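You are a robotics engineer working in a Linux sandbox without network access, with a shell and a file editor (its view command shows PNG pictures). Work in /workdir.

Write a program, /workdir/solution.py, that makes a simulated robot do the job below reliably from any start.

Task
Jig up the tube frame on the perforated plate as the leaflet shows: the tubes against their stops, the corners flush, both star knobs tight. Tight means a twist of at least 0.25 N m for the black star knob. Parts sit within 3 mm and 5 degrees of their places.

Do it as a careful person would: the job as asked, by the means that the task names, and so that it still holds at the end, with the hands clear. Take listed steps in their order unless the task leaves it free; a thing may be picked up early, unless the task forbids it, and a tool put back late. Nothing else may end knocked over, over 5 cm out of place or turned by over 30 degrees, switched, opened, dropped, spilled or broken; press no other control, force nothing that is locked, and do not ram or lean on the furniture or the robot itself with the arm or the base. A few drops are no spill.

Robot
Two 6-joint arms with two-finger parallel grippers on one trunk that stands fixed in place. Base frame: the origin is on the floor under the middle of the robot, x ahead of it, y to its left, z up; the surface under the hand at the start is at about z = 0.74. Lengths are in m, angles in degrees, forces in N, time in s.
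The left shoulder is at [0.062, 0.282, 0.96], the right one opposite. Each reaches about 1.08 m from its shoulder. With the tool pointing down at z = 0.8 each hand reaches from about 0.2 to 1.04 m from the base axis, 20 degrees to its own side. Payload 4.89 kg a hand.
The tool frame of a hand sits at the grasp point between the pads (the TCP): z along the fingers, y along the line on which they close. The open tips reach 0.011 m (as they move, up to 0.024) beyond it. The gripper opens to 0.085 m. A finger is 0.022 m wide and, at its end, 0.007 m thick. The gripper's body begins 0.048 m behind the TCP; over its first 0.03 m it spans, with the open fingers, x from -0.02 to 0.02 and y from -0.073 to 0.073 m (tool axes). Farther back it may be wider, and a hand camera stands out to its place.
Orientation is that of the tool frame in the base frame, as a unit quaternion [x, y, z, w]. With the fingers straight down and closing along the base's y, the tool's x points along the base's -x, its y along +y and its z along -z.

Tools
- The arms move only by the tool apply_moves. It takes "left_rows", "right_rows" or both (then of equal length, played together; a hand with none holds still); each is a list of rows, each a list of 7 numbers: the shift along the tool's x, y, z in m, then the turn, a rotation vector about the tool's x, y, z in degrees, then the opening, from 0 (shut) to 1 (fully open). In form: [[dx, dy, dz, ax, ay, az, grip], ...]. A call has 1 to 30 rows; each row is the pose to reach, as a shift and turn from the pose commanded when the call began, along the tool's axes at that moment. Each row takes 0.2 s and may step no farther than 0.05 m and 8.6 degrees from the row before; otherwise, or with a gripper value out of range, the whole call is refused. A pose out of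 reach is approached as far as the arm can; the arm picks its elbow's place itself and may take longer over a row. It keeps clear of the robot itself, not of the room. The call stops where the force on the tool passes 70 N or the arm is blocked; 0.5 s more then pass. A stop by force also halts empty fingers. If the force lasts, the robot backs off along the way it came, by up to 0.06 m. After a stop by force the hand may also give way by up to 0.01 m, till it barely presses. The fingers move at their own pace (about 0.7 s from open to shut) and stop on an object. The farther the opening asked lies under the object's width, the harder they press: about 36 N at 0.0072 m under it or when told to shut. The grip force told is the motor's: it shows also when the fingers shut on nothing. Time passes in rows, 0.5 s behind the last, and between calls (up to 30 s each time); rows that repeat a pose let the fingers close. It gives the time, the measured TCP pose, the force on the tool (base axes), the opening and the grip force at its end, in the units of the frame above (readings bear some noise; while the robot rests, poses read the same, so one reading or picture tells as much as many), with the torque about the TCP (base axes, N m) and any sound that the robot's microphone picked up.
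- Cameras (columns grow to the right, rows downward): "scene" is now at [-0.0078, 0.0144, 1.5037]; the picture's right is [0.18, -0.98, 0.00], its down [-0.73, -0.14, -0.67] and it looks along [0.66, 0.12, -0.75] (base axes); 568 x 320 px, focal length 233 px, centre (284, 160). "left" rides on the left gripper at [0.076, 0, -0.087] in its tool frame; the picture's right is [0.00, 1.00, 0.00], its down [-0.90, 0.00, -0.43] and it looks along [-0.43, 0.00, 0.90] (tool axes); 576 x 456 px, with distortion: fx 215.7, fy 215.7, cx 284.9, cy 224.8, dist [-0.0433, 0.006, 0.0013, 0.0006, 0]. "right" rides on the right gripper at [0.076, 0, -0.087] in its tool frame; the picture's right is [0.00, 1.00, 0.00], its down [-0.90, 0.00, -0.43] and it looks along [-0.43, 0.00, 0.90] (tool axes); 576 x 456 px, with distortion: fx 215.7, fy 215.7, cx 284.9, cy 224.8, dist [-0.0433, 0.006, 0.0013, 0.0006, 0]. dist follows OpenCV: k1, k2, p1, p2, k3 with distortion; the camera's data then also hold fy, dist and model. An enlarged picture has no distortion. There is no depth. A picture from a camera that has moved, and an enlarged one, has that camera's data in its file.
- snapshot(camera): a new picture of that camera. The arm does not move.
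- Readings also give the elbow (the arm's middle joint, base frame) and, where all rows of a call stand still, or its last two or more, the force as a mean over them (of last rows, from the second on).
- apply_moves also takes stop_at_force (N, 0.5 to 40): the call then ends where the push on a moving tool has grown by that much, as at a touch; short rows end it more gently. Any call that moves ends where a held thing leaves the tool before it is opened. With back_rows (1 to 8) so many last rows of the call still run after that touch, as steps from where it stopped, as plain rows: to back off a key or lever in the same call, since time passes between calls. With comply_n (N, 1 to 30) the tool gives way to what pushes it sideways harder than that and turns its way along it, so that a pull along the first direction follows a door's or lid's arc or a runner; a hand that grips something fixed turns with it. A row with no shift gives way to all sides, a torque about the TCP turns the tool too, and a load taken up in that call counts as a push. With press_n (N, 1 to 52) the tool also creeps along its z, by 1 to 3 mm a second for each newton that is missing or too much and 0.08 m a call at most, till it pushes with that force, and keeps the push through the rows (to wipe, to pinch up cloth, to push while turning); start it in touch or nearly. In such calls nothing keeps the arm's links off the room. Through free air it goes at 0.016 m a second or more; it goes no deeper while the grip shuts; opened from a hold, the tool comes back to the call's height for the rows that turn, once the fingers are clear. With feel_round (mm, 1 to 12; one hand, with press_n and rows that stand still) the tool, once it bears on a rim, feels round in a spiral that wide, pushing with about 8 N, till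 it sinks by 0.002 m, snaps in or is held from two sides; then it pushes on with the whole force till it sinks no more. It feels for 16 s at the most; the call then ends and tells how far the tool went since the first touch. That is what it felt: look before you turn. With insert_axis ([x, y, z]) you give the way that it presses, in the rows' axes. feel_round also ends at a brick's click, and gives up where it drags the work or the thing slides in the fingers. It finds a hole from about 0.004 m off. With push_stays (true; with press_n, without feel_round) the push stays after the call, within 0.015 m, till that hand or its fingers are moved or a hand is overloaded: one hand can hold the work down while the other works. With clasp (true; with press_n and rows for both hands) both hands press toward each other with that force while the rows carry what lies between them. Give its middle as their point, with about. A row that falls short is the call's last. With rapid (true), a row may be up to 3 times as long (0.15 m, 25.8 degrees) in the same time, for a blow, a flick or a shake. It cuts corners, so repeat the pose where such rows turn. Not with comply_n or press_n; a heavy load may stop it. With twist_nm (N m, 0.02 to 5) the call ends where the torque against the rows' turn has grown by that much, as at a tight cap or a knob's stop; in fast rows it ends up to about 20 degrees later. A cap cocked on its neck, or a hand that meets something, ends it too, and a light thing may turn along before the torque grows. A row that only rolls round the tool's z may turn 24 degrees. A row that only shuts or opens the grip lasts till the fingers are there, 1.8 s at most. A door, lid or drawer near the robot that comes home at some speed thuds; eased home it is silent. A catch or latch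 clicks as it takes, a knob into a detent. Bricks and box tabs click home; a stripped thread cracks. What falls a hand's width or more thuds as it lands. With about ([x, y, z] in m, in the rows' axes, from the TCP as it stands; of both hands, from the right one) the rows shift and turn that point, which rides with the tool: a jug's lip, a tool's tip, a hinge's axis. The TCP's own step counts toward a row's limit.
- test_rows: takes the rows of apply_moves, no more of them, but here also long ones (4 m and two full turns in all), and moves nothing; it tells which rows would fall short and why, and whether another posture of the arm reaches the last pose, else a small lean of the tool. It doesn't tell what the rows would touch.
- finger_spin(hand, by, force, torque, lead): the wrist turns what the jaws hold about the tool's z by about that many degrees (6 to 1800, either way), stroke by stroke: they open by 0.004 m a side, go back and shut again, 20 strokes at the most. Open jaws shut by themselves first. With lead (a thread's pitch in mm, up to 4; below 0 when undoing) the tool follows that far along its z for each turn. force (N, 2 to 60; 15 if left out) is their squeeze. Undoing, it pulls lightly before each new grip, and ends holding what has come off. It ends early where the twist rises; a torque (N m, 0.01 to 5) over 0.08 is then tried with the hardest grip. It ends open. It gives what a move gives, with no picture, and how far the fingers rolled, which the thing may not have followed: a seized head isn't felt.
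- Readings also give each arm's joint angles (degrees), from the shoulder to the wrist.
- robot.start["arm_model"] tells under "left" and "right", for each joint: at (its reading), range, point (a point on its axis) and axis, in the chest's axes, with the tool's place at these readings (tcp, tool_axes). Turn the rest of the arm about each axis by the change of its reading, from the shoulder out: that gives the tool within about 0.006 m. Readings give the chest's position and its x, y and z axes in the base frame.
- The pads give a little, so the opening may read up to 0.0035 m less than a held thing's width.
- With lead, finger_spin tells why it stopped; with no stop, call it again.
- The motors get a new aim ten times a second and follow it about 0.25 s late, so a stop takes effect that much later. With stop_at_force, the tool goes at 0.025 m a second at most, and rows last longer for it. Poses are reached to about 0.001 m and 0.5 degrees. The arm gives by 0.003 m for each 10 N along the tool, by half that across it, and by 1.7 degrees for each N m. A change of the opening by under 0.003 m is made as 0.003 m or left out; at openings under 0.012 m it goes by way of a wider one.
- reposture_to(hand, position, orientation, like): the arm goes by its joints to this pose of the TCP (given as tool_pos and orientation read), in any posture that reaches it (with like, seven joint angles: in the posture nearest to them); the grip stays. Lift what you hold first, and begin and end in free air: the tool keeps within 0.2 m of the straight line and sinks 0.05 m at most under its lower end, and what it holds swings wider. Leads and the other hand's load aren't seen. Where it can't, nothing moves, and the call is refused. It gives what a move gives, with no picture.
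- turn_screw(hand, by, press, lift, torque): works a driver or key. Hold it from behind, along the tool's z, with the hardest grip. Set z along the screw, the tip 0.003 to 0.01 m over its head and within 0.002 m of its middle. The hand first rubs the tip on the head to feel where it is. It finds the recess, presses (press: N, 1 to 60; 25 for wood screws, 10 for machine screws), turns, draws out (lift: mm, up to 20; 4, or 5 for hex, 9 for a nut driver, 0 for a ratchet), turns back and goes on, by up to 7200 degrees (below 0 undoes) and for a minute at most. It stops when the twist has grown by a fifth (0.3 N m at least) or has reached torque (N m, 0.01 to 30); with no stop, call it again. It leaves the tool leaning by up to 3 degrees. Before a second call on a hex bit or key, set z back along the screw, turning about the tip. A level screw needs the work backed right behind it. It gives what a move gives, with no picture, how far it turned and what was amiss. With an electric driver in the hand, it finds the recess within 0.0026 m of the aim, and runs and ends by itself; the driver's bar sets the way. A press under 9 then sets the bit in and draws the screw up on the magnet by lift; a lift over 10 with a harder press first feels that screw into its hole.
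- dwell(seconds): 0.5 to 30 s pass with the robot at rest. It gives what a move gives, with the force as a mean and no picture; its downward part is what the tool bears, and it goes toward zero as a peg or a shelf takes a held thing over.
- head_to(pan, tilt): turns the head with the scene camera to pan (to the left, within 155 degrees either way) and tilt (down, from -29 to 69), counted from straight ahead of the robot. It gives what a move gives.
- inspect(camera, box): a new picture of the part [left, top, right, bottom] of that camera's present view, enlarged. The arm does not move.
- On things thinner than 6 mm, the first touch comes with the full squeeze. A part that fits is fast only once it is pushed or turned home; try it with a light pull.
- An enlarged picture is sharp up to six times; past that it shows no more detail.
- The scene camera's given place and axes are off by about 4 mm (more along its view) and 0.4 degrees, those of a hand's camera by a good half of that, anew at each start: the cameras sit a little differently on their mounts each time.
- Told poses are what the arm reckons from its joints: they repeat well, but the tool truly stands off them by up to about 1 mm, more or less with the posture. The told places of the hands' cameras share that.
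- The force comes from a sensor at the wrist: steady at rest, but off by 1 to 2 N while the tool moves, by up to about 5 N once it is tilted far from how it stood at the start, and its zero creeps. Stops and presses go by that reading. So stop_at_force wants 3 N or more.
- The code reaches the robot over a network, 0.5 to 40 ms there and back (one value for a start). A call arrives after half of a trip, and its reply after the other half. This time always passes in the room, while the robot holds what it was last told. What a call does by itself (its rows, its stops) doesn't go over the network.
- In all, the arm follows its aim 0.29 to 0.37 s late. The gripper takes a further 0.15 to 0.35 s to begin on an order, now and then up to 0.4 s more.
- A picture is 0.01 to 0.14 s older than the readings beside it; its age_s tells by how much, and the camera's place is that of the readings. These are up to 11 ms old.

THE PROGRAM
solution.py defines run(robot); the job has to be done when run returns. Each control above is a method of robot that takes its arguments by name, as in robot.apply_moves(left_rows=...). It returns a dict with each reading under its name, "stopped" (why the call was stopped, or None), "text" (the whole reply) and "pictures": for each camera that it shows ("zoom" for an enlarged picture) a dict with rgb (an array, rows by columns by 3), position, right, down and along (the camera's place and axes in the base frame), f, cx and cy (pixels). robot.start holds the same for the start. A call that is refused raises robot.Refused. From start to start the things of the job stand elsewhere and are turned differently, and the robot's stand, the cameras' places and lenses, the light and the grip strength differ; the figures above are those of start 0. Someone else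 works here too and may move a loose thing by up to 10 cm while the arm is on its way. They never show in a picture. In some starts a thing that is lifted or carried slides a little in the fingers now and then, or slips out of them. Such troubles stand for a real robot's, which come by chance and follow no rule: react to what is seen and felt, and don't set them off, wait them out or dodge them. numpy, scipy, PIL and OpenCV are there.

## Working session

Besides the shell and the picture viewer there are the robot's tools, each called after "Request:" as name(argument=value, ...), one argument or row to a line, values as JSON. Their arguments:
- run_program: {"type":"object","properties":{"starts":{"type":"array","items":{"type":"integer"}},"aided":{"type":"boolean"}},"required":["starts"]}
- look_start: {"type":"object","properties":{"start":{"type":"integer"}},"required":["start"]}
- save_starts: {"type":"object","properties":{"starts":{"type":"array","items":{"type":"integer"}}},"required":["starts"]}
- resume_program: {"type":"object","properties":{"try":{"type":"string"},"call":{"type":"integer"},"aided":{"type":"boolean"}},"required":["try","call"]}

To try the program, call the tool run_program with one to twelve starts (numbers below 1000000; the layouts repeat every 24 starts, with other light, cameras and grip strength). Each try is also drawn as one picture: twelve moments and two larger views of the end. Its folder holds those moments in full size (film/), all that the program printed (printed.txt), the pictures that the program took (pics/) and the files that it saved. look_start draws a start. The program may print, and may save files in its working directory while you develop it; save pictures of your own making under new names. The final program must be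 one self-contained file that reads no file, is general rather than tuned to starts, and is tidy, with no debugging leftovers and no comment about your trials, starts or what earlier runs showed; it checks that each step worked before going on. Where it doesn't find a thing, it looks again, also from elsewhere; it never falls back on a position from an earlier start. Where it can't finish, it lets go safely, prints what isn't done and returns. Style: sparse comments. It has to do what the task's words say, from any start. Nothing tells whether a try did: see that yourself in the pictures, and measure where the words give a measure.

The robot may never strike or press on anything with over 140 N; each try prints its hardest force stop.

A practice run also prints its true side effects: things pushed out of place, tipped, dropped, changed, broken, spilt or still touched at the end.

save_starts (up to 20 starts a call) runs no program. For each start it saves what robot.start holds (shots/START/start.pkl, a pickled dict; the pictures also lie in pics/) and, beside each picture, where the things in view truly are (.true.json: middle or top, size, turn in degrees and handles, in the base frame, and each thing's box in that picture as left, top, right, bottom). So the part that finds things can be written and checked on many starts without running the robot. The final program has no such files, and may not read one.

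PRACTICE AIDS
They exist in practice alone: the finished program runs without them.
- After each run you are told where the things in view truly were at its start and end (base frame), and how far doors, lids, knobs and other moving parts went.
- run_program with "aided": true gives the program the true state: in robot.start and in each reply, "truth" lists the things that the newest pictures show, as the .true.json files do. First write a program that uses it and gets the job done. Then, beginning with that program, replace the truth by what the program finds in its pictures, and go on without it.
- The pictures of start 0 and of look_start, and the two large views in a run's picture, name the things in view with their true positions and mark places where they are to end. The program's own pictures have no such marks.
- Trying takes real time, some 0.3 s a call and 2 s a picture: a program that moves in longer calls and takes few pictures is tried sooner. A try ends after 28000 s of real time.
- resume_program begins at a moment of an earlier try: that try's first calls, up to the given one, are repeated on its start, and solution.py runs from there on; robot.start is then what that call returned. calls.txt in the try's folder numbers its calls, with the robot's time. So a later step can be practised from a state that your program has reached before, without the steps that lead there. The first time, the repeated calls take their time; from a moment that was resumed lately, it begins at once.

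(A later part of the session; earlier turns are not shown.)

```bash
cd /workdir && cat src/p3_finding.py
```

```text
# ---------------------------------------------------------------- finding things

CELL = 2 * MM
ROOM = 35 * MM
BY_SIZE = ("long tube", "cross plate", "bar", "short tube", "knob", "ring", "pin", "stop")


@cache
def outline_mask(kind, tilt):
    """A resting part's outline from above, on a grid, and the height at which it lies."""
    part = Part.resting(kind, (0, 0), 0, tilt=tilt)
    half = CELL * np.ceil(max(part.shape.radius, part.shape.height / 2) / CELL + 6)
    heights = np.arange(0.5 * MM, 0.05, MM)
    grids = [level_grid((-half, -half), (half + MM, half + MM), z, CELL) for z in heights]
    layers = np.array([part.shape.contains(part.pose.to_local(grid)) for grid in grids])
    areas = layers.sum((1, 2))
    height = heights[areas >= (0.99 if tilt == 90 else 0.8) * areas.max()].max()
    return layers.any(0).astype(np.float32), height


def filled(view, part):
    """How well nearly all of the part's face has its colour."""
    mask, height = outline_mask(part.kind, part.tilt)
    cells = np.argwhere(cv2.erode(mask, np.ones((3, 3))) > 0) - (len(mask) - 1) / 2
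    level = Part.resting(part.kind, (0, 0), 0, tilt=part.tilt).pose
    face = (part.pose @ level.inverse()).to_world(np.c_[cells * CELL, np.full(len(cells), height)])
    seen = view.shows(face)
    if seen.mean() < 0.3:
        return 0.0
    values = sample(view.colour(part.colour), view.project(face[seen]))
    return float(np.percentile(values, 12 if part.colour == "metal" else 30))


def angle_step(shape):
    return float(np.clip(0.2 / shape.radius, 1.5, 10))


def confirmed(view, part, span):
    """The part fitted to the edges within span of its place, or None if it isn't there."""
    shape, pivot = part.shape, part.middle
    motions, yaws, spins = SLIDE, [0], [0]
    if not part.round:
        motions, yaws = SLIDE_AND_TURN, np.array([-1, 0, 1]) * min(span / shape.radius * 20, 6)
    if part.kind == "knob":
        motions, spins = np.vstack([motions, turn_about(part.axis)]), range(0, 60, 10)
    poses = [part.turned(rot_z(yaw) @ part.pose.R @ rot_z(spin)).pose for yaw, spin in product(yaws, spins)]
    found, expected = (refine([view], shape, pose, motions, pivot=pivot, reaches=(3, 2, 1.5))
                       for pose in (search([view], shape, poses, np.eye(3)[:2], (span, span))[0], part.pose))
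    pose, agree = expected if expected[1] > found[1] + 0.1 else found
    part = replace(part, pose=pose, merit=agree)
    if isinstance(shape, Block):
        return part if agree > 0.35 and filled(view, part) > 0.25 else None
    close = view.pixel_size(pivot) < 0.7 * MM
    return part if close and agree > 0.45 or agree > 0.2 and filled(view, part) > 0.25 else None


def contrast(views, part):
    """How much more of the part's colour lies within its outline than in a band round it; metal also shines."""
    within, round_it = [[(0, 0)]], [[(0, 0)]]
    for view in views:
        body, size = np.zeros(view.free.shape, np.uint8), 2 * int(5 * MM / view.pixel_size(part.middle)) + 1
        for points in part.surfaces(1):
            cv2.fillConvexPoly(body, cv2.convexHull(view.project(points).astype(np.int32)), 1)
        band = cv2.dilate(body, np.ones((size, size), np.uint8)) - body
        for pixels, mask in ((within, body * view.free > 0), (round_it, band * view.free > 0)):
            pixels.append(np.c_[view.colour(part.colour)[mask], view.tones[mask, 2]])
    colour, light = np.concatenate(within).mean(0) - np.concatenate(round_it).mean(0)
    return float(max(colour, min(2 * colour, light, 0.7)) if part.colour == "metal" else colour)


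def fitted(views, part, motions):
    doubt = [5 if motion[:3].any() else 10 for motion in motions]
    pose, agree = refine(views, part.shape, part.pose, motions, doubt, part.middle, reaches=(7, 5, 4, 3, 2, 1.5))
    return Part(part.kind, pose, agree + contrast(views, Part(part.kind, pose)))


def located(views, guess):
    """The best fit of a part that lies near the guess in any attitude, from views of several sides."""
    shape, step = guess.shape, angle_step(guess.shape)
    if isinstance(shape, Block):
        turns = [guess.pose.R @ rot_z(yaw * step) @ rot_y(pitch) @ turn([roll, 0, 0])
                 for yaw in range(-2, 3) for pitch in np.arange(-24, 25, 2 * step) for roll in (0, -20, 20)]
        spans = (shape.length / 6, 12 * MM, 15 * MM)
    else:
        turns = [rot_z(yaw) @ rot_y(tilt) @ rot_z(spin) for tilt in range(0, 91 if guess.kind == "ring" else 181, 18)
                 for yaw in np.linspace(0, 360, int(20 * np.sin(np.radians(tilt))) + 1, endpoint=False)
                 for spin in ((0, 20, 40) if guess.kind == "knob" else (0,))]
        spans = (12 * MM, 12 * MM, 15 * MM)
    poses = search(views, shape, [guess.turned(R).pose for R in turns], rot_z(guess.pose.yaw).T, spans, steps=6)
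    rough = [part for part in (Part(guess.kind, pose) for pose in poses[:130]) if not sunk(part)]
    starts = [guess] + rough[:4] + sorted(rough[4:], key=lambda part: -contrast(views, part))[:5]
    return max((fitted(views, part, FREE) for part in starts), key=lambda part: part.merit - sunk(part))


def overlap(a, b):
    return min(outside(solid, a.skin(0.01)).min() for solid in b.solids()) < -5 * MM


def sunk(part):
    return part.heights()[0] < TABLE - 6 * MM


def perched(part):
    """Whether the part stands out higher than it would on the table or in the rack."""
    return part.heights()[1] > Part.resting(part.kind, (0, 0), TABLE, tilt=part.tilt).heights()[1] + 8 * MM


def best_first(parts):
    return sorted(parts, key=lambda part: -part.merit)


def best_view(views, part):
    skin = part.skin(0.01)
    return max(views, key=lambda view: view.shows(skin).mean() ** 4 / np.linalg.norm(view.camera.p - part.middle) ** 2)


class Survey:
    """Views of a level patch, searched as one picture from above."""

    def __init__(self, views, low, high):
        self.views, self.low, self.high = views, low, high

    def picture(self, colour, z):
        grid = level_grid(self.low, self.high, z, CELL)
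        total, weights = np.zeros((2, *grid.shape[:2]), np.float32)
        for view in self.views:
            uv = view.project(grid)
            weight = (sample(view.free, uv) > 0.99) / np.linalg.norm(grid - view.camera.p, axis=2) ** 8
            total += weight * sample(view.colour(colour), uv)
            weights += weight
        return total / np.maximum(weights, 1e-9)

    def candidates(self, kind, floor, tilt=0, most=1):
        """Places where the part's outline is filled with its colour and its surroundings are not."""
        mask, height = outline_mask(kind, tilt)
        picture = self.picture(COLOURS[kind], floor + height) ** (1 if floor < PLATE_TOP else 2)
        shape, yaws = SHAPES[kind], [0.0]
        if tilt % 180 or isinstance(shape, Block):
            yaws = np.arange(0, 360 if tilt else 180, angle_step(shape)) - 90
        best, best_yaw = np.zeros((2, *picture.shape), np.float32)
        for yaw in yaws:
            turned = cv2.warpAffine(mask, cv2.getRotationMatrix2D(((len(mask) - 1) / 2,) * 2, yaw, 1), mask.shape)
            border = cv2.dilate(turned, cv2.getStructuringElement(cv2.MORPH_ELLIPSE, (7, 7))) - turned
            kernel = turned / turned.sum() - border / border.sum()
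            score = cv2.filter2D(picture, -1, kernel, borderType=cv2.BORDER_REPLICATE)
            best_yaw[score > best] = yaw
            best = np.maximum(best, score)
        grid, found = level_grid(self.low, self.high, floor, CELL), []
        while len(found) < most and best.max() > 0.12:
            at = np.unravel_index(best.argmax(), best.shape)
            part = replace(Part.resting(kind, grid[at], floor, float(best_yaw[at]), tilt), merit=float(best[at]))
            found.append(part)
            for solid in part.solids():
                best[outside(solid, grid) < 6 * MM] = 0
        return found

    def parts(self, rack):
        """The parts that rest on the table or stand in the rack."""
        found = []
        for kind in BY_SIZE:
            fits = []
            for tilt in TILTS[kind]:
                for guess in self.candidates(kind, TABLE, tilt, COUNTS[kind] + 8):
                    if rack and outside(rack.solids()[0], guess.middle) < -5 * MM:
                        guess = guess.shifted(UP * (RACK_TOP - TABLE - SHANK * (kind in ("stop", "pin") and tilt == 0)))
                    if not any(overlap(guess, other) for other in found):
                        if part := confirmed(best_view(self.views, guess), guess, 6 * MM):
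                            likelihood = 1 if tilt in (0, 90) else 0.7
                            fits.append(replace(part, merit=(part.merit + 0.3) * guess.merit ** 2 * likelihood))
            for part in best_first(fits):
                if sum(p.kind == kind for p in found) < COUNTS[kind] and not any(overlap(part, p) for p in found):
                    found.append(part)
        return found


def unobstructed(view, solids, z, margin=0.0):
    """The view without as much of the solids as stands higher than z."""
    bodies = [foot.to_world(surface(a + margin, b and b + margin, max(z - foot.p[2], 0), top - foot.p[2], 0.03))
              for foot, a, b, top in solids if top > z + 0.1 * MM]
    return view.without(bodies)


def solids_of(parts):
    return [solid for part in parts for solid in part.solids()]


class Bench:
    """What stands on the table."""

    def __init__(self, plate):
        self.plate = plate
        self.leaflet = self.rack = None
        self.loose, self.placed, self.misses = [], [], []
        self.bare = self.corners = None

    def on_plate(self, y, a, b, bottom, top):
        return Solid(self.plate @ Pose([0, y * MM, bottom - PLATE_TOP]), a * MM, b and b * MM, top)

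    @property
    def known(self):
        return self.loose + self.placed

    @property
    def slab(self):
        return self.on_plate(0, 125, 175, PLATE_UNDERSIDE, PLATE_TOP)

    def fixtures(self):
        """The plate with its feet, studs and nuts."""
        solids = [self.slab]
        for side in (-1, 1):
            solids += [self.on_plate(side * 125, 147, 16, TABLE, TABLE + 8 * MM),
                       self.on_plate(side * 100, 5, None, PLATE_TOP, STUD_TOP),
                       self.on_plate(side * 100, 9.5, None, PLATE_TOP, PLATE_TOP + 10 * MM)]
        return solids

    def tent(self):
        """The leaflet, which stands like a roof behind its front edge."""
        if self.leaflet is None:
            return []
        foot, shares = self.leaflet.pose @ Pose([0.083, 0, 0]), np.arange(0, 1, 1 / 15)
        return [Solid(foot, 0.098 - 0.095 * share, 0.213, TABLE + 0.019 + 0.285 * share) for share in shares]

    def solids(self, but=None):
        parts = [part for part in [self.rack] + self.known if part and part is not but]
        return self.fixtures() + self.tent() + solids_of(parts)

    def inland(self, points):
        """How far the points are from the table's nearest edge."""
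        xy = np.asarray(points)[..., :2]
        return np.minimum(xy - self.corners[0], self.corners[1] - xy).min(-1)

    def supports(self, part):
        """The heights of the table and of all that lies under the part."""
        skin = part.skin(0.01)
        return [TABLE] + [solid.top for solid in self.solids(but=part) if outside(solid, skin).min() < 3 * MM]

    def clear_view(self, view, part):
        return unobstructed(view, self.solids(but=part), part.heights()[1] - 5 * MM)

    def survey(self, views, floor=TABLE):
        views = [unobstructed(unobstructed(view, self.tent(), TABLE), self.fixtures(), floor) for view in views]
        return Survey(views, *(self.plate.p[:2] + [[-0.25, -0.68], [0.45, 0.68]]))

    def missing(self, kind):
        return COUNTS[kind] - sum(part.kind == kind for part in self.known)

    def take_stock(self, views):
        """Find the leaflet, the rack, the loose parts and the bare spots of the table."""
        behind = Survey(self.survey(views).views, *(self.plate.p[:2] + [[0.12, -0.45], [0.4, 0.45]]))
        for leaflet in behind.candidates("leaflet", TABLE):
            self.leaflet = leaflet
        table = self.survey(views)
        for rack in table.candidates("rack", TABLE):
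            self.rack = confirmed(best_view(table.views, rack), rack, 25 * MM) or rack
        self.loose = table.parts(self.rack)
        room = cv2.distanceTransform(np.pad(table.picture("wood", TABLE) > 0.5, 1).astype(np.uint8), cv2.DIST_L2, 3)
        grid, roomy = level_grid(table.low, table.high, TABLE, CELL), room[1:-1, 1:-1] * CELL > ROOM
        self.bare = grid[::10, ::10][roomy[::10, ::10]]
        self.corners = grid[roomy, :2].min(0) - ROOM, grid[roomy, :2].max(0) + ROOM

    def still_there(self, views, part):
        seen = confirmed(best_view([self.clear_view(view, part) for view in views], part), part, 4 * MM)
        return seen is not None and apart(seen.middle, part.middle) < 4 * MM

    def suspects(self, views, kind):
        """Patches of a kind's colour that no known part accounts for, as guesses at several heights."""
        alike = solids_of(part for part in self.known if part.colour == COLOURS[kind])
        views, guesses = [unobstructed(view, alike, TABLE, 2 * MM) for view in views], []
        for floor in np.arange(TABLE, STUD_TOP, 22 * MM):
            survey, kept = self.survey(views, floor), []
            for guess in best_first(g for tilt in TILTS[kind] for g in survey.candidates(kind, floor, tilt, 8)):
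                if (self.inland(guess.middle) > 0 and floor < max(self.supports(guess)) + 12 * MM
                        and all(apart(guess.middle, other.middle) > 12 * MM for other in kept)):
                    kept.append(guess)
            guesses += kept
        return best_first(guesses)

    def under_edge(self, views, kind, side):
        """The likeliest places for a small part under the plate's edge on one side."""
        guesses = []
        for tilt, x, y in product(TILTS[kind], range(-125, 126, 10), (154, 166)):
            for yaw in range(0, 360, 90) if tilt % 180 else (0,):
                guess = Part.resting(kind, self.plate.to_world([x * MM, side * y * MM, 0]), TABLE, yaw, tilt)
                if guess.heights()[1] < PLATE_UNDERSIDE:
                    guesses.append(guess)
        views = [self.clear_view(view, guesses[0]) for view in views if guesses]
        return best_first(replace(guess, merit=contrast(views, guess)) for guess in guesses)[:3]

    def stray(self, views, guesses):
        """The part that the views show near the guesses, or None. It rests flat unless it clearly fits better askew."""
        for count in (len(guesses), 2):
            guesses = best_first(located([self.clear_view(view, g) for view in views], g) for g in guesses[:count])
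        for part in guesses:
            if part.merit > 0.7 and not any(p.shape.contains(p.pose.to_local(part.middle)) for p in self.known):
                floors = self.supports(part)
                if part.kind in ("stop", "pin") and part.tilt == 0:
                    floors += [floor - SHANK for floor in floors if floor in (PLATE_TOP, RACK_TOP)]
                floor = min(floors, key=lambda z: abs(z - part.heights()[0]))
                flat = fitted([self.clear_view(view, part) for view in views], part.settled(floor), SLIDE_AND_TURN)
                gap = abs(flat.skin(1) - part.skin(1))[:, 2].max()
                return flat if gap < 3 * MM or gap < 8 * MM and flat.merit > part.merit - 0.12 else part
        return None

    def tucked(self, part):
        """Whether the plate's edge keeps the part from being lifted."""
        skin = part.skin(0.01)
        return part.middle[2] < PLATE_UNDERSIDE and outside(self.slab, skin).min() < 0.5 * MM

    def covered(self, part):
        return any(other.heights()[0] > part.heights()[1] - MM and overlap(other, part) for other in self.placed)
```

```bash
cd /workdir && cat src/p6_job.py
```

```text
# ---------------------------------------------------------------- the job

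WIDE = [108, 0, 468, 285]
LOOKOUT = 1.05
NUDGES = (0, -0.025, 0.025, -0.05, -0.012, 0.012)
THREAD = 9 * MM
SEATED = 3.5 * MM


def steps():
    """The leaflet's steps: kind, name of the place, and the part's pose in the plate's frame."""
    def at(kind, names, z):
        return [(kind, name, Pose(hole(name) + UP * z * MM)) for name in names]

    return (at("stop", ("B1", "F1", "A3", "G3", "B5", "F5"), -18) + at("pin", ("D2", "D4"), -18)
            + [("long tube", name, Pose([x * MM, 0, 0], rot_z(90))) for name, x in (("B5-F5", 75), ("B1-F1", -75))]
            + [("short tube", name, Pose([0, y * MM, 0])) for name, y in (("A3", 125), ("G3", -125))]
            + at("cross plate", ("D3",), 8) + at("bar", STUDS, 25) + at("ring", STUDS, 37) + at("knob", STUDS, 55))


class Surprise(Exception):
    """Things are not as they were last seen."""


class Unfinished(Exception):
    """The job can't go on."""


def aligned(aim, held, goal):
    """The aim, near this one, that brings a held part (its pose in the tool frame) to the goal."""
    aim, tool = aim.copy(), tool_pose(aim)
    part = tool @ held
    aim[4] -= np.degrees(np.arcsin(np.cross(part.R[:, 2], goal.pose.R[:, 2]) @ tool.R[:, 1]))
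    if isinstance(goal.shape, Block):
        aim[3] += wrap(goal.pose.yaw - part.yaw, 180)
    aim[:3] = goal.pose.p - tool_pose(aim).R @ held.p
    return aim


def around(part, margin):
    skin = part.skin(0.02)
    return np.concatenate([skin + shift for shift in circle(margin, 0, count=8)[0]])


def fit_held(view, load):
    """Two readings of the held part's pose in the tool frame, as gripped and as slid; the likelier comes first."""
    tool, shape = view.tool, load.shape
    pose, pivot = tool @ load.pose, tool.to_world(UP * 0.015)
    across = tool.R[:, 1]
    along = np.cross(across, UP)
    motions = np.array([shift_along(along), shift_along(across), turn_about(UP), shift_along(UP), turn_about(across)])
    doubt = [3, 1, 20 if load.kind == "knob" else 0.5, 3, 5]
    steady, agree = refine([view], shape, pose, motions[:3], doubt[:3], pivot, held=True, reaches=(5, 3, 2, 1.5))
    poses = [moved(pose, motions[4:], [pitch], pivot) for pitch in (0, -2, 2, -5, 5, -9, 9, -14, 14, -20, 20)]
    ends_show = (abs(view.outline(shape, pose, held=True)[3][:, 0]) < 0.7).sum() >= 10
    slid = search([view], shape, poses, (along, UP), (10 * MM * ends_show, 10 * MM), held=True)[0]
    slid, slid_agree = refine([view], shape, slid, motions, doubt, pivot, held=True)
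    # Parts slide downward, so any other shift needs stronger evidence.
    odd = abs((slid.p - pose.p) @ along) + 2 * max(slid.p[2] - pose.p[2], 0)
    poses = (slid, steady) if slid_agree > agree + 0.14 + 0.02 * odd / MM else (steady, slid)
    return [tool.inverse() @ pose for pose in poses]


def between(aims):
    """Closely spaced aims on the straight lines through these."""
    path = []
    for a, b in zip(aims, aims[1:]):
        count = int(max(apart(a, b) / 0.015, apart(a[3:], b[3:]) / 6)) + 2
        path += [a + share * (b - a) for share in np.linspace(0, 1, count)]
    return path


class Job:
    def __init__(self, robot):
        self.robot = robot
        self.arms = [Arm(robot, side) for side in ("right", "left")]
        self.bench = None
        self.grasp = self.load = None
        self.goals, self.doubtful, self.tight = [], [], []

    @property
    def arm(self):
        return self.arms[0]

    # -------- moving

    def go(self, *aims, **options):
        stopped = self.arm.move(*aims, **options)
        if stopped:
            raise Surprise(stopped)

    def feel(self, aim, force=8):
        """Go gently straight above the aim and on to it. Gives the reason if the hand was stopped."""
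        return self.arm.move(at_height(aim, self.arm.aim[2]), aim, step=4 * MM, stop_at_force=force)

    def travel(self, aim, above=0.0, opening=None):
        """Rise, cross over as low as is clear, and come to a clear height over the aim."""
        arm, margin = self.arm, 12 * MM
        openings = {arm.opening, arm.opening if opening is None else opening}
        body = np.concatenate([hand_points(round(min(w, FULL_OPENING), 3)) for w in openings])
        if self.load:
            body = np.concatenate([body, self.load.skin()])
        solids = self.bench.solids() if self.bench else []
        end = max(clear_height([aim], body, solids, margin), aim[2] + above)

        def route(*way):
            path = between([arm.aim, *way])
            sag = 0.1 * self.load.shape.radius if self.load and len(path) > 2 else 0
            cross = clear_height(path, body, solids, margin) + sag
            return sum(not arm.reaches(at_height(a, max(cross, end))) for a in path[1::2]), way, cross

        beyond, way, cross = route(aim)
        # A leaning hand that swings round far out may leave the arm's reach, so it can go by way of no lean.
        if beyond and (upright := route(np.r_[arm.aim[:4], 0], np.r_[aim[:4], 0], aim))[0] < beyond:
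            _, way, cross = upright
        step = 0.035 if self.load else 0.047
        if cross > arm.aim[2] + 2 * MM:
            self.go(at_height(arm.aim, cross), step=step, settle=0)
        if opening is not None:
            arm.set_opening(opening)
        if cross > end + 2 * MM or len(way) > 1:
            self.go(*(at_height(a, max(cross, end)) for a in way), step=step, settle=0)
        self.go(at_height(aim, end), step=step, settle=2)

    def park(self):
        self.travel(aim_at([0.42, self.arm.sign * 0.62, LOOKOUT]), opening=FULL_OPENING)

    def use(self, arm):
        if arm is not self.arm:
            self.park()
            self.arms.reverse()

    def use_for(self, part):
        """Work with the arm that gets best over the part, the present one if it will do. Gives its aim there."""
        point = part.middle + UP * (hover(part) + 0.02)
        aims = {arm: arm.nearest(aim_at(point, arm.easy_yaw(point))) for arm in self.arms}
        self.use(min(aims, key=lambda arm: apart(aims[arm], point)))
        return aims[self.arm]

    def look_from(self, point, yaw=0, lean=0, at=None):
        """A picture, wide or of these points, with the hand at the point or as near to there as it gets."""
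        arm = self.arm
        aim = aim_at([max(point[0], 0.38), arm.sign * max(arm.sign * point[1], -0.25), point[2]], yaw, lean)
        self.travel(arm.nearest(aim), opening=FULL_OPENING)
        return arm.look(box=WIDE) if at is None else arm.look(at)

    # -------- looking

    def find_bench(self):
        pictures = self.robot.start["pictures"]
        views = [View(pictures["scene"])] + [View(pictures[arm.side], None, arm.tool, arm.opening) for arm in self.arms]
        plate = find_plate(views)
        self.use(self.arms[1])
        for pan, tilt in ((0, 45), (25, 50), (-25, 50), (0, 60)):
            if plate is None:
                self.park()
                self.robot.head_to(pan=pan, tilt=tilt)
                plate = find_plate([View(self.robot.snapshot(camera="scene")["pictures"]["scene"])])
        if plate is None:
            raise Unfinished("the plate is not in sight")
        self.bench = Bench(plate)

    def calibrate(self):
        views, sign = [], self.arm.sign
        for x, y, z, yaw in ((-0.03, 0.06, 0.2, 0), (-0.05, -0.01, 0.15, -65), (-0.06, 0.06, 0.15, 55),
                             (-0.08, 0, 0.25, -30), (-0.05, 0.1, 0.25, 30)):
            views.append(self.look_from(self.bench.plate.p + [x, sign * y, z], sign * yaw))
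            found = calibrate(views, self.bench.plate) if len(views) >= 3 else None
            if found:
                self.arm.mount, self.bench.plate = found
                return
        raise Unfinished("the plate's holes can't be made out")

    def look_round(self, nudge=0.0):
        """Pictures of the whole table, from both hands."""
        views = []
        for arm in list(self.arms):
            self.use(arm)
            if arm.mount is None:
                self.calibrate()
            middle = (0, 0.02) if arm.side == "left" else (0.19, 0.02)
            for x, y in np.array([middle, (0, 0.24), (0.22, 0.26), (0.22, 0.48), (0, 0.48)]) + nudge:
                views.append(self.look_from([*(self.bench.plate.p[:2] + [x, arm.sign * y]), LOOKOUT]))
        return views

    def take_stock(self):
        views = self.look_round()
        self.bench.take_stock(views)
        self.search(views)

    def study(self, guesses):
        """Look at a spot from four sides. Gives the stray part that lies there, or None."""
        spot = guesses[0].middle
        self.use(self.arms[int(self.arm.sign * spot[1] < -0.1)])
        points = np.concatenate([around(guess, 0.08) for guess in guesses])
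        views = [self.look_from([spot[0] + x, spot[1] + y, LOOKOUT - 0.08], at=points)
                 for x, y in ((0.03, 0.12), (0.1, 0), (0.03, -0.12), (-0.06, 0))]
        return self.bench.stray(views, guesses)

    def peek(self, side, kinds):
        """Look in under the plate's edge on one side for parts of these kinds."""
        plate = self.bench.plate
        self.use(self.arms[int(self.arm.sign != side)])
        points = plate.to_world([[x, side * 0.155, z] for x in (-0.15, 0.15) for z in (-0.07, 0.01)])
        stations = plate.to_world([[x, side * 0.27, 0.055] for x in (-0.09, 0, 0.09)])
        views = [self.look_from(station, -90 * side, 45, points) for station in stations]
        for kind in kinds:
            guesses = self.bench.under_edge(views, kind, side)
            self.bench.loose += filter(None, [self.bench.stray(views, guesses)])

    def look_again(self, nudge):
        """Keep the loose parts that are still where they were, and search for the others."""
        bench = self.bench
        self.empty_hand()
        self.arm.move(at_height(self.arm.aim, max(self.arm.aim[2], LOOKOUT - 0.1)))
        views = self.look_round(nudge)
        bench.loose = [part for part in bench.loose if bench.still_there(views, part)]
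        self.search(views)
        self.doubtful = [part for part in bench.placed if isinstance(part.shape, Block)]

    def search(self, views):
        bench = self.bench
        guesses = best_first(guess for kind in COUNTS if bench.missing(kind) for guess in bench.suspects(views, kind))
        for _ in range(4 + 2 * sum(map(bench.missing, COUNTS))):
            if guesses:
                near = [guess for guess in guesses if apart(guess.middle, guesses[0].middle) < 0.04]
                bench.loose += filter(None, [self.study(near[:6])])
                guesses = [guess for guess in guesses if guess not in near and bench.missing(guess.kind)]
        for side in (1, -1):
            if kinds := list(filter(bench.missing, ("stop", "pin", "ring", "knob"))):
                self.peek(side, kinds)

    def plate_near(self, view, point):
        """The plate's pose by the holes in this view, true at the point; None if too few of them show."""
        bodies = [part.skin(0.02) for part in self.bench.placed]
        if self.load:
            bodies.append(view.tool.to_world(self.load.skin(0.02)))
        view, shape = view.without(bodies), SHAPES["plate"]
        if len(view.outline(shape, self.bench.plate)[0]) < 50:
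            return None
        pose = search([view], shape, [self.bench.plate], np.eye(3)[:2], (5 * MM, 5 * MM))[0]
        pose, agree = refine([view], shape, pose, SLIDE_AND_TURN, (5, 5, 0.5), point)
        return pose if agree > 0.3 else None

    def as_seen(self, view, part):
        """Where the arm that took the view reckons a place on the plate to be."""
        plate = self.plate_near(view, part.pose.p)
        if plate is None:
            raise Surprise("the plate's holes don't show")
        return replace(part, pose=plate @ self.bench.plate.inverse() @ part.pose)

    def look_at(self, part):
        """Update a loose part from close by. Gives the shift from the bench's places to this arm's."""
        view = self.arm.look(around(part, 0.06))
        seen = confirmed(self.bench.clear_view(view, part), part, 6 * MM)
        if seen is None:
            raise Surprise(f"the {part.kind} is no longer there")
        plate = self.plate_near(view, seen.middle) if outside(self.bench.slab, seen.middle) < 0.06 else None
        shift = plate.to_world(self.bench.plate.to_local(seen.middle)) - seen.middle if plate else np.zeros(3)
        part.pose = seen.pose.shifted(-shift)
        return shift

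    # -------- handling

    def holding(self):
        return -4 * MM < self.arm.opening - self.grasp.width < 2.5 * MM + self.grasp.slack

    def take(self, plan):
        """Pick the part up. Gives the plan as it stands after a close look, or None if it no longer works."""
        arm, part = self.arm, plan.part
        self.travel(plan.pick, hover(part), plan.grasp.opening)
        shift = self.look_at(part)
        plan = Planner(self.bench, [arm], part).transfer(part, plan.goal)
        if plan is None:
            return None
        pick, self.grasp = shifted(plan.pick, shift), plan.grasp
        self.travel(pick, opening=plan.grasp.opening)
        self.bench.misses.append(plan.pick)
        if self.feel(pick, 6) and arm.aim[2] > pick[2] + 2 * MM:
            raise Surprise(f"something is in the way of the {part.kind}")
        arm.fingers_to(0)
        if not self.holding():
            arm.fingers_to(max(plan.grasp.opening, arm.opening + 8 * MM))
            raise Surprise(f"the {part.kind} was missed")
        pose = part.level if isinstance(part.shape, Block) else part.pose
        self.load = Part(part.kind, arm.tool.inverse() @ pose.shifted(shift))
        self.bench.misses.pop()
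        self.bench.loose.remove(part)
        return plan

    def insert(self, aim, overshoot=4 * MM):
        """Lower the load to the aim, feeling round for the way in if it catches. Tells whether it got there."""
        arm = self.arm
        for last in (False, True):
            self.feel(raised(aim, -overshoot))
            if not self.holding():
                raise Surprise(f"the {self.load.kind} slipped out")
            if arm.aim[2] < aim[2] + SEATED or last:
                return arm.aim[2] < aim[2] + SEATED
            arm.press_down(np.zeros((3, 6)), feel_round=4)
            aim = at_height(arm.aim, aim[2])

    def lay_tube(self, aim, goal):
        """Lower a tube a little short of its stops, bring it against them and set it down."""
        outward = unit((goal.pose.p - self.bench.plate.p) * [1, 1, 0])
        slack, height = (2.7 * MM, 12 * MM) if goal.kind == "long tube" else (1.8 * MM, 6 * MM)
        if not self.insert(shifted(raised(aim, height), -slack * outward), overshoot=0):
            return False
        self.arm.move(shifted(self.arm.aim, (slack + 2 * MM) * outward), step=MM, stop_at_force=5)
        self.feel(at_height(self.arm.aim, aim[2] - 4 * MM), 10)
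        return self.arm.aim[2] < aim[2] + SEATED

    def release(self):
        self.load = None
        self.arm.fingers_to(self.grasp.opening)

    def set_down(self, aim, rest):
        """Put the load on the table."""
        self.travel(aim)
        aim = aligned(aim, fit_held(self.arm.look(box=WIDE), self.load)[0], rest)
        self.feel(raised(aim, -10 * MM), 5)
        self.release()
        self.bench.loose.append(rest)

    def fit_in(self, aim, goal):
        """Put the load in its place in the jig."""
        gripped = self.load
        for reading in (0, 1, 0):
            self.travel(aim)
            if not self.holding():
                raise Surprise(f"the {goal.kind} slipped out")
            view = self.arm.look(box=WIDE)
            self.load = Part(goal.kind, fit_held(view, gripped)[reading])
            target = self.as_seen(view, goal)
            aim = aligned(aim, self.load.pose, target)
            self.go(at_height(aim, self.arm.aim[2]), settle=2)
            if self.lay_tube(aim, target) if "tube" in goal.kind else self.insert(aim):
                self.release()
                self.bench.placed.append(goal)
                return
        self.load = gripped
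        raise Surprise(f"the {goal.kind} won't go in")

    def drag(self, plan):
        arm, part, shift = self.arm, plan.part, plan.shifts[0]
        self.travel(plan.pick, hover(part), 0.04)
        before = part.middle
        pick = shifted(plan.pick, self.look_at(part) + part.middle - before)
        self.travel(pick, opening=0.0)
        self.bench.misses.append(plan.pick)
        self.feel(raised(pick, -4 * MM), 5)
        if abs(arm.aim[2] - pick[2]) > 3 * MM:
            raise Surprise(f"the {part.kind} was missed")
        count = int(np.linalg.norm(shift) / (5 * MM)) + 1
        shares = np.clip(np.arange(-2, count + 2) / count, 0, 1)
        arm.press_down(np.outer(shares, np.r_[arm.tool.R.T @ shift, 0, 0, 0]))
        part.pose = part.pose.shifted((arm.aim - pick)[:3] * [1, 1, 0])

    def draw(self, plan):
        arm, part = self.arm, plan.part
        self.travel(backed(plan.pick), opening=plan.opening)
        self.bench.misses.append(plan.pick)
        if self.feel(backed(plan.pick)):
            raise Surprise(f"something is in the way of the {part.kind}")
        arm.move(plan.pick, step=4 * MM, stop_at_force=8)
        arm.fingers_to(0)
        start, caught = arm.aim, arm.opening > 6 * MM
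        if caught:
            arm.move(*(shifted(start, shift) for shift in plan.shifts), step=5 * MM, stop_at_force=15)
        part.pose = plan.goal.pose.shifted((arm.aim - start)[:3] * [1, 1, 0] - plan.shifts[-1])
        arm.fingers_to(plan.opening)
        arm.move(backed(arm.aim), step=5 * MM, stop_at_force=15)
        if not caught:
            raise Surprise(f"the {part.kind} was missed")

    def check(self, goal, aim):
        """Look at a placed part from the aim; if it is off its place, it counts as loose again."""
        self.travel(aim)
        view = self.arm.look(around(goal, 0.07))
        target = self.as_seen(view, goal)
        seen = confirmed(view, target, 5 * MM)
        turned = abs(wrap(seen.pose.yaw - target.pose.yaw, 180)) if seen and isinstance(goal.shape, Block) else 0
        if seen and apart(seen.middle, target.middle) < 2.3 * MM and turned < 3:
            return
        self.bench.placed.remove(goal)
        if seen is None:
            raise Surprise(f"the {goal.kind} is not in its place")
        self.bench.loose.append(replace(seen, pose=goal.pose @ target.pose.inverse() @ seen.pose))

    def empty_hand(self):
        """Put down whatever the hand still holds."""
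        if self.load is None:
            return
        arm = self.arm
        arm.play(np.zeros((4, 6)))
        if self.holding():
            part = Part(self.load.kind, arm.tool @ self.load.pose)
            planner = Planner(self.bench, [arm], part)
            for rest in planner.rests(part, part.tilt, 40):
                _, aim = planner.aim(arm, self.grasp, rest)
                if aim is not None:
                    return self.set_down(aim, rest)
            self.feel(at_height(arm.aim, TABLE), 5)
        self.release()

    def step_toward(self, goal):
        """Do one thing toward getting a part to its goal."""
        plan = next_action(self.bench, self.arms, goal)
        if plan is None:
            raise Surprise(f"no {goal.kind} is within reach")
        self.use(plan.arm)
        try:
            if isinstance(plan, Slide):
                return self.draw(plan) if plan.opening else self.drag(plan)
            taken = self.take(plan)
        except Surprise:
            self.bench.loose = [part for part in self.bench.loose if part is not plan.part]
            raise
        if taken and taken.goal is goal:
            self.fit_in(taken.place, goal)
            self.check(goal, raised(self.arm.aim, hover(goal)))
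        elif taken:
            self.set_down(taken.place, taken.goal)

    def tighten(self, knob):
        """Screw the knob down in strokes, till it bears a slow twist from a fresh grip."""
        width, _, lowest = np.array(GRIPS["knob"]) * MM
        opening, top = width + 12 * MM, knob.pose.p + UP * (lowest + tip_reach(width))
        self.use_for(knob)
        arm = self.arm
        start = aim_at(top, arm.easy_yaw(top) + 150)
        self.travel(aim_at(top, arm.easy_yaw(top)), 0.05, opening)
        start[:2] = self.as_seen(arm.look(box=WIDE), knob).pose.p[:2]
        turned, snug = 0.0, 0
        for _ in range(18):
            arm.roll(arm.aim[3] - start[3] if not snug else -60)
            aim = raised(start, -min(turned / 360 * THREAD_PITCH, THREAD))
            aim[3] = arm.aim[3]
            self.feel(aim)
            arm.fingers_to(0)
            if abs(arm.opening - width) > 4 * MM:
                arm.fingers_to(opening)
                self.bench.placed.remove(knob)
                raise Surprise("a knob is not on its stud")
            before = arm.aim[3]
            if snug:
                stopped = arm.roll(40, step=3, twist_nm=0.38)["stopped"]
            else:
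                stopped = arm.roll(300, sink=THREAD_PITCH * 300 / 360, step=18, twist_nm=0.15)["stopped"]
            turned += before - arm.aim[3]
            snug = snug + 1 if stopped or abs(arm.torque[2]) > 0.3 else 0
            arm.fingers_to(opening)
            if snug == 3:
                self.tight.append(knob)
                return
        raise Unfinished("a knob would not get tight")

    def done(self, goal):
        return goal in (self.tight if goal.kind == "knob" else self.bench.placed)

    def proceed(self, goal):
        bench = self.bench
        if self.doubtful and not any(map(perched, bench.loose)):
            part = self.doubtful.pop(0)
            if part in bench.placed and not bench.covered(part):
                self.check(part, self.use_for(part))
        elif goal in bench.placed:
            self.tighten(goal)
        else:
            self.step_toward(goal)

    def work(self):
        self.find_bench()
        self.take_stock()
        self.goals = [Part(kind, self.bench.plate @ pose) for kind, _, pose in steps()]
        tries, surprises = Counter(), 0
        while goal := next((goal for goal in self.goals if not self.done(goal)), None):
            tries[goal] += 1
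            if tries[goal] > 30 or surprises > len(NUDGES):
                raise Unfinished(f"a {goal.kind} could not be put in place")
            try:
                if surprises:
                    self.look_again(NUDGES[surprises - 1])
                self.proceed(goal)
                surprises = 0
            except Surprise as surprise:
                print(f"{surprise}; looking again")
                surprises += 1

    def stand_clear(self):
        self.empty_hand()
        self.park()


def run(robot):
    job = Job(robot)
    for stage in (job.work, job.stand_clear):
        try:
            stage()
        except (Unfinished, Surprise, robot.Refused) as trouble:
            print(f"Stopped: {trouble}")
    left = [f"{kind} at {name}" for (kind, name, _), goal in zip_longest(steps(), job.goals)
            if not (goal and job.done(goal))]
    print("Not done: " + ", ".join(left) if left else "The frame is jigged up and both knobs are tight.")
```

```bash
cd /workdir && cat src/p4_arm.py; cat t_syn.py; cat t_plan.py; ls runs | tail -12; ls runs/031_start14
```

```text
# ---------------------------------------------------------------- arms
# An aim is [x, y, z, yaw, lean]: the fingers always close along a level line, and lean
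# tips them about that line, away from the hand's camera.

WRIST = np.array([0, 0, -0.24])


def aim_at(point, yaw=0.0, lean=0.0):
    return np.array([*point, yaw, lean], float)


def tool_pose(aim):
    return Pose(aim[:3], rot_z(aim[3]) @ rot_y(-aim[4]) @ DOWN)


def aim_of(tool, near_yaw):
    yaw = near_yaw + wrap(heading(tool.R[:, 1]) - 90 - near_yaw)
    ahead = rot_z(-yaw) @ tool.R[:, 2]
    return aim_at(tool.p, yaw, np.degrees(np.arctan2(ahead[0], -ahead[2])))


def shifted(aim, shift):
    return aim + np.r_[shift, 0, 0]


def raised(aim, by):
    return shifted(aim, UP * by)


def backed(aim):
    return shifted(aim, -0.06 * tool_pose(aim).R[:, 2])


def at_height(aim, z):
    return raised(aim, z - aim[2])


class Arm:
    def __init__(self, robot, side):
        self.robot, self.side = robot, side
        self.sign = 1 if side == "left" else -1
        start = robot.start
        model = start["arm_model"][side]
        used = [i for i, (low, high) in enumerate(model["range"]) if high > low]
        chest = Pose(start["chest position"], np.array(start["chest axes"]).T)
        self.used = used
        self.home = np.array(model["at"])[used]
        self.limits = np.array(model["range"])[used]
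        self.points = chest.to_world(np.array(model["point"])[used])
        self.axes = unit(np.array(model["axis"])[used] @ chest.R.T)
        self.home_tool = chest @ Pose(model["tcp"], np.array(model["tool_axes"]).T)
        self.read(start)
        self.grip = min(self.opening / FULL_OPENING, 1.0)
        self.mount = None
        self.lens = View(start["pictures"][side])
        self.camera_on_tool = self.tool.inverse() @ self.lens.told

    def read(self, reply):
        orientation = Rotation.from_quat(reply[self.side + "_orientation"])
        self.tool = Pose(reply[self.side + "_tool_pos"], orientation.as_matrix())
        self.torque = np.array(reply[self.side + "_wrist_torque"])
        self.opening = reply[self.side + "_gripper_width"]
        self.joints = np.array(reply[self.side + "_joint angles"])[self.used]
        self.aim = aim_of(self.tool, self.sign * (self.joints[5] - self.joints[0]))
        return reply

    def easy_yaw(self, point):
        """The yaw at which the last joint is in the middle of its range."""
        return heading(point - self.points[0]) + self.sign * 10

    def near(self, aim):
        """A quick test: the wrist is near enough to the shoulder, and clear of the trunk and the other arm."""
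        wrist = tool_pose(aim).to_world(WRIST)
        return wrist[0] > 0.36 and self.sign * wrist[1] > -0.26 and apart(wrist, self.points[0]) < 0.94

    def solve(self, aim):
        """Joint angles for the aim in the arm's working posture, or None beyond its reach."""
        goal = tool_pose(aim)
        swing = -self.sign * self.easy_yaw(goal.to_world(WRIST))
        joints = np.array([swing, 25, 85, 110, 90, swing + self.sign * aim[3]], float)
        for _ in range(25):
            links, columns = Pose([0, 0, 0]), []
            for point, axis, R in zip(self.points, self.axes, turn(self.axes * (joints - self.home)[:, None])):
                columns.append((links.to_world(point), links.R @ axis))
                links = links @ Pose(point - R @ point, R)
            tool = links @ self.home_tool
            error = np.r_[goal.p - tool.p, 0.3 * np.radians(turn_of(goal.R @ tool.R.T))]
            if np.linalg.norm(error) < 0.5 * MM:
                within = (joints > self.limits[:, 0] + 8).all() and (joints < self.limits[:, 1] - 8).all()
                return joints if within and joints[2] > 18 else None
            points, axes = (np.array(c) for c in zip(*columns))
            J = np.hstack([np.cross(axes, tool.p - points), 0.3 * axes]).T
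            step = np.degrees(np.linalg.solve(J.T @ J + 1e-5 * np.eye(6), J.T @ error))
            joints += step * min(1, 25 / abs(step).max())
        return None

    def reaches(self, *aims):
        return all(self.near(aim) and self.solve(aim) is not None for aim in aims)

    def nearest(self, aim):
        """The aim, drawn in and leaning out by as much as it takes to reach it."""
        aim = aim.copy()
        for _ in range(20):
            if not self.reaches(aim):
                aim[:2] -= 0.012 * unit(aim[:2] - self.points[0][:2])
                aim[4] += 1.5
        return aim

    def play(self, rows, **options):
        rows = [[float(v) for v in row] + [float(self.grip)] for row in rows]
        return self.read(self.robot.apply_moves(**{self.side + "_rows": rows}, **options))

    def press_down(self, rows, **options):
        self.play(rows, press_n=10, insert_axis=[float(v) for v in self.tool.R.T @ -UP], **options)

    def row_to(self, aim):
        step = self.tool.inverse() @ tool_pose(aim)
        return np.r_[step.p, turn_of(step.R)]

    def move(self, *aims, step=0.045, settle=1, **options):
        """Go through the aims on straight lines. Gives the reason if the move was stopped."""
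        path, here = [], self.aim
        for aim in aims:
            change = aim - here
            count = max(np.linalg.norm(change[:3]) / step, np.hypot(*change[3:]) / 8)
            if count > 0.02 or aim is aims[-1]:
                shares = np.linspace(0, 1, int(np.ceil(count + 1e-6)) + 1)[1:]
                if count > 0.4 and not options:
                    shares = np.insert(shares, -1, 1 - 0.2 / len(shares))
                path += [here + share * change for share in shares]
            here = aim
        path += [here] * settle
        while path:
            part, path = path[:30], path[30:]
            while abs(part[-1][3] - self.aim[3]) > 170 or abs(np.array(part)[:, 3] - self.aim[3]).max() > 170:
                path.insert(0, part.pop())
            stopped = self.play([self.row_to(aim) for aim in part], **options)["stopped"]
            short = np.linalg.norm(self.tool.p - part[-1][:3])
            if not stopped and 6 * MM < short < 15 * MM:
                stopped = self.play([self.row_to(part[-1])] * 2, **options)["stopped"]
            if stopped or np.linalg.norm(self.tool.p - part[-1][:3]) > 6 * MM:
                return stopped or "the hand fell short"
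        return None

    def roll(self, angle, sink=0.0, step=22, **options):
        count = int(np.ceil(abs(angle) / step))
        return self.play([[0, 0, sink * k / count, 0, 0, angle * k / count] for k in range(1, count + 1)], **options)

    def set_opening(self, opening):
        self.grip = min(opening / FULL_OPENING, 1.0)

    def fingers_to(self, opening):
        self.set_opening(opening)
        self.play([np.zeros(6)])

    def look(self, points=None, box=None):
        """An enlarged picture of the box, or of what lies round the points."""
        if box is None:
            uv = self.lens.project(np.asarray(points), self.tool @ self.camera_on_tool)
            size = np.array(self.lens.rgb.shape[1::-1])
            low, high = np.clip(uv.min(0), 0, size), np.clip(uv.max(0), 0, size)
            half = np.clip(((high - low) / size).max(), 1 / 6, 1) * size / 2
            middle = np.clip((low + high) / 2, half, size - half)
            box = [*(middle - half), *(middle + half)]
        reply = self.robot.inspect(camera=self.side, box=[int(round(v)) for v in box])
        return View(reply["pictures"]["zoom"], self.mount, self.tool, self.opening, self.lens.wood)
from t_plan import *
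def layout(seed):
    rng=np.random.default_rng(seed); s=int(rng.integers(12)); B0=pickle.load(open(f'v/bench{s}.pkl','rb'))
    c=np.array([rng.choice([.595,.645,.695,.745,.795,.795,.845]),rng.choice([-.1,-.05,0,.05,.1,.15]),PLATE_TOP])
    B=Bench(Pose(c)); o=np.r_[c[:2],0]
    B.corners=(c[:2]+[-.2,-.65],c[:2]+[.45,.65])
    B.rack=Part.resting('rack',o+[-.05,.255,0],TABLE)
    B.leaflet=Part.resting('leaflet',o+[rng.uniform(.2,.25),rng.uniform(-.1,.03),0],TABLE,rng.uniform(-15,8))
    def put(kind,xr,yr,yaw=None,tilt=0,gap=.016,plate=.004,rack=.002):
        for _ in range(3000):
            p=Part.resting(kind,o+[rng.uniform(*xr),rng.uniform(*yr),0],TABLE,rng.uniform(0,360) if yaw is None else rng.uniform(-yaw,yaw),tilt)
            sk=p.skin(.005)
            far=lambda S:min([outside(x,sk).min() for x in S]+[1])
            if far([B.slab])>plate and far(B.fixtures()[1:])>0.002 and far(B.rack.solids())>rack and far(B.tent())>.005 and far(solids_of(B.loose))>gap and B.inland(sk).min()>-.005 and apart(p.middle,(0,0))<1.14:
                B.loose.append(p); return p
        raise ValueError(kind)
    holes=[(x,y) for x in (-.125,-.075,-.025,.025) for y in (.23,.28)]
    n=int(rng.integers(3,7))
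    for k in rng.permutation(8)[:n]: B.loose.append(Part.resting('stop',o+[*holes[k],0],RACK_TOP-SHANK))
    put('long tube',(-.05,.09),(-.225,-.195),12,plate=-.008); put('long tube',(-.05,.09),(-.32,-.27),12)
    for _ in range(2): put('bar',(-.12,.25),(.33,.6))
    for _ in range(2): put('short tube',(-.13,.27),(-.5,-.27))
    put('cross plate',(-.17,.25),(-.6,-.3))
    for _ in range(2): put('knob',(.05,.3),(.18,.4),plate=-.007)
    for _ in range(2): put('ring',(-.15,.32),(.22,.56))
    for _ in range(2): put('pin',(-.19,.24),(-.12,.52))
    for _ in range(6-n): put('stop',(-.2,.1),(.03,.4),tilt=90*(rng.random()<.35))
    grid=level_grid(*B.corners,TABLE,.02).reshape(-1,3)
    B.bare=grid[(np.min([outside(x,grid) for x in B.solids()],0)>ROOM)&(B.inland(grid)>ROOM)]
    return s,B
if __name__=="__main__":
  for seed in range(int(sys.argv[1]),int(sys.argv[2])):
    try: s,B=layout(seed)
    except ValueError as e: print('skip',seed,e); continue
    arms=arms_of(s); row=[]; T=time.time(); ok=True
    for kind,_,pose in steps():
        if not play(B,arms,Part(kind,B.plate@pose),row):
            ok=False; row.append(str([(p.tilt,((p.middle-B.plate.p)[:2]*1e3).round().astype(int).tolist(),round(p.bearing)) for p in B.loose if p.kind==kind])); B.placed.append(Part(kind,B.plate@pose)); B.loose.remove([p for p in B.loose if p.kind==kind][-1])
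    print('ok ' if ok else 'BAD',seed,B.plate.p[:2],f'{time.time()-T:.0f}s',*[r for r in row if 'VIA' not in r or 'stop90' not in r or True],flush=True)
from ds import *
import time,sys
class R: pass
def arms_of(s):
    r=R();r.start=pickle.load(open(f'shots/{s}/start.pkl','rb')); return [Arm(r,'left'),Arm(r,'right')]
def play(B,arms,goal,row,quiet=True):
    for k in range(8):
        t=time.time();a=next_action(B,arms,goal);t=time.time()-t
        if a is None: row.append(f'{goal.kind}:NONE({t:.0f}s)');return False
        if arms[0] is not a.arm: arms.reverse()
        B.loose.remove(a.part)
        if isinstance(a,Slide): row.append(f'{"DRAW" if a.opening else "DRAG"} {a.part.kind} {a.arm.side[0]} {a.pick[3:].round()} {(a.shifts[-1][:2]*1e3).round()} c{a.cost:.1f} {t:.0f}s;');B.loose.append(a.goal);continue
        if a.cost>3.5 or a.goal is not goal or t>4: row.append(f'{a.part.kind}{a.part.tilt or ""}{"" if a.goal is goal else " VIA"} {a.arm.side[0]} c{a.cost:.1f} {a.pick[3:].round()}>{a.place[3:].round()} {t:.0f}s;')
        if a.goal is goal: B.placed.append(goal);return True
        B.loose.append(a.goal)
    row.append('LOOP'); return False
if __name__=="__main__":
  for s in map(int,sys.argv[1:]):
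    arms=arms_of(s); B=pickle.load(open(f'v/bench{s}.pkl','rb'));row=[];T=time.time()
    for kind,_,pose in steps(): play(B,arms,Part(kind,B.plate@pose),row)
    print(s,f'{time.time()-T:.0f}s',*row)
029_start97
029_start99
030_start121
030_start125
030_start128
030_start129
031_start12
031_start13
031_start14
031_start15
031_start16
031_start17
calls.txt
film
film.png
pics
printed.txt
solution.py
```

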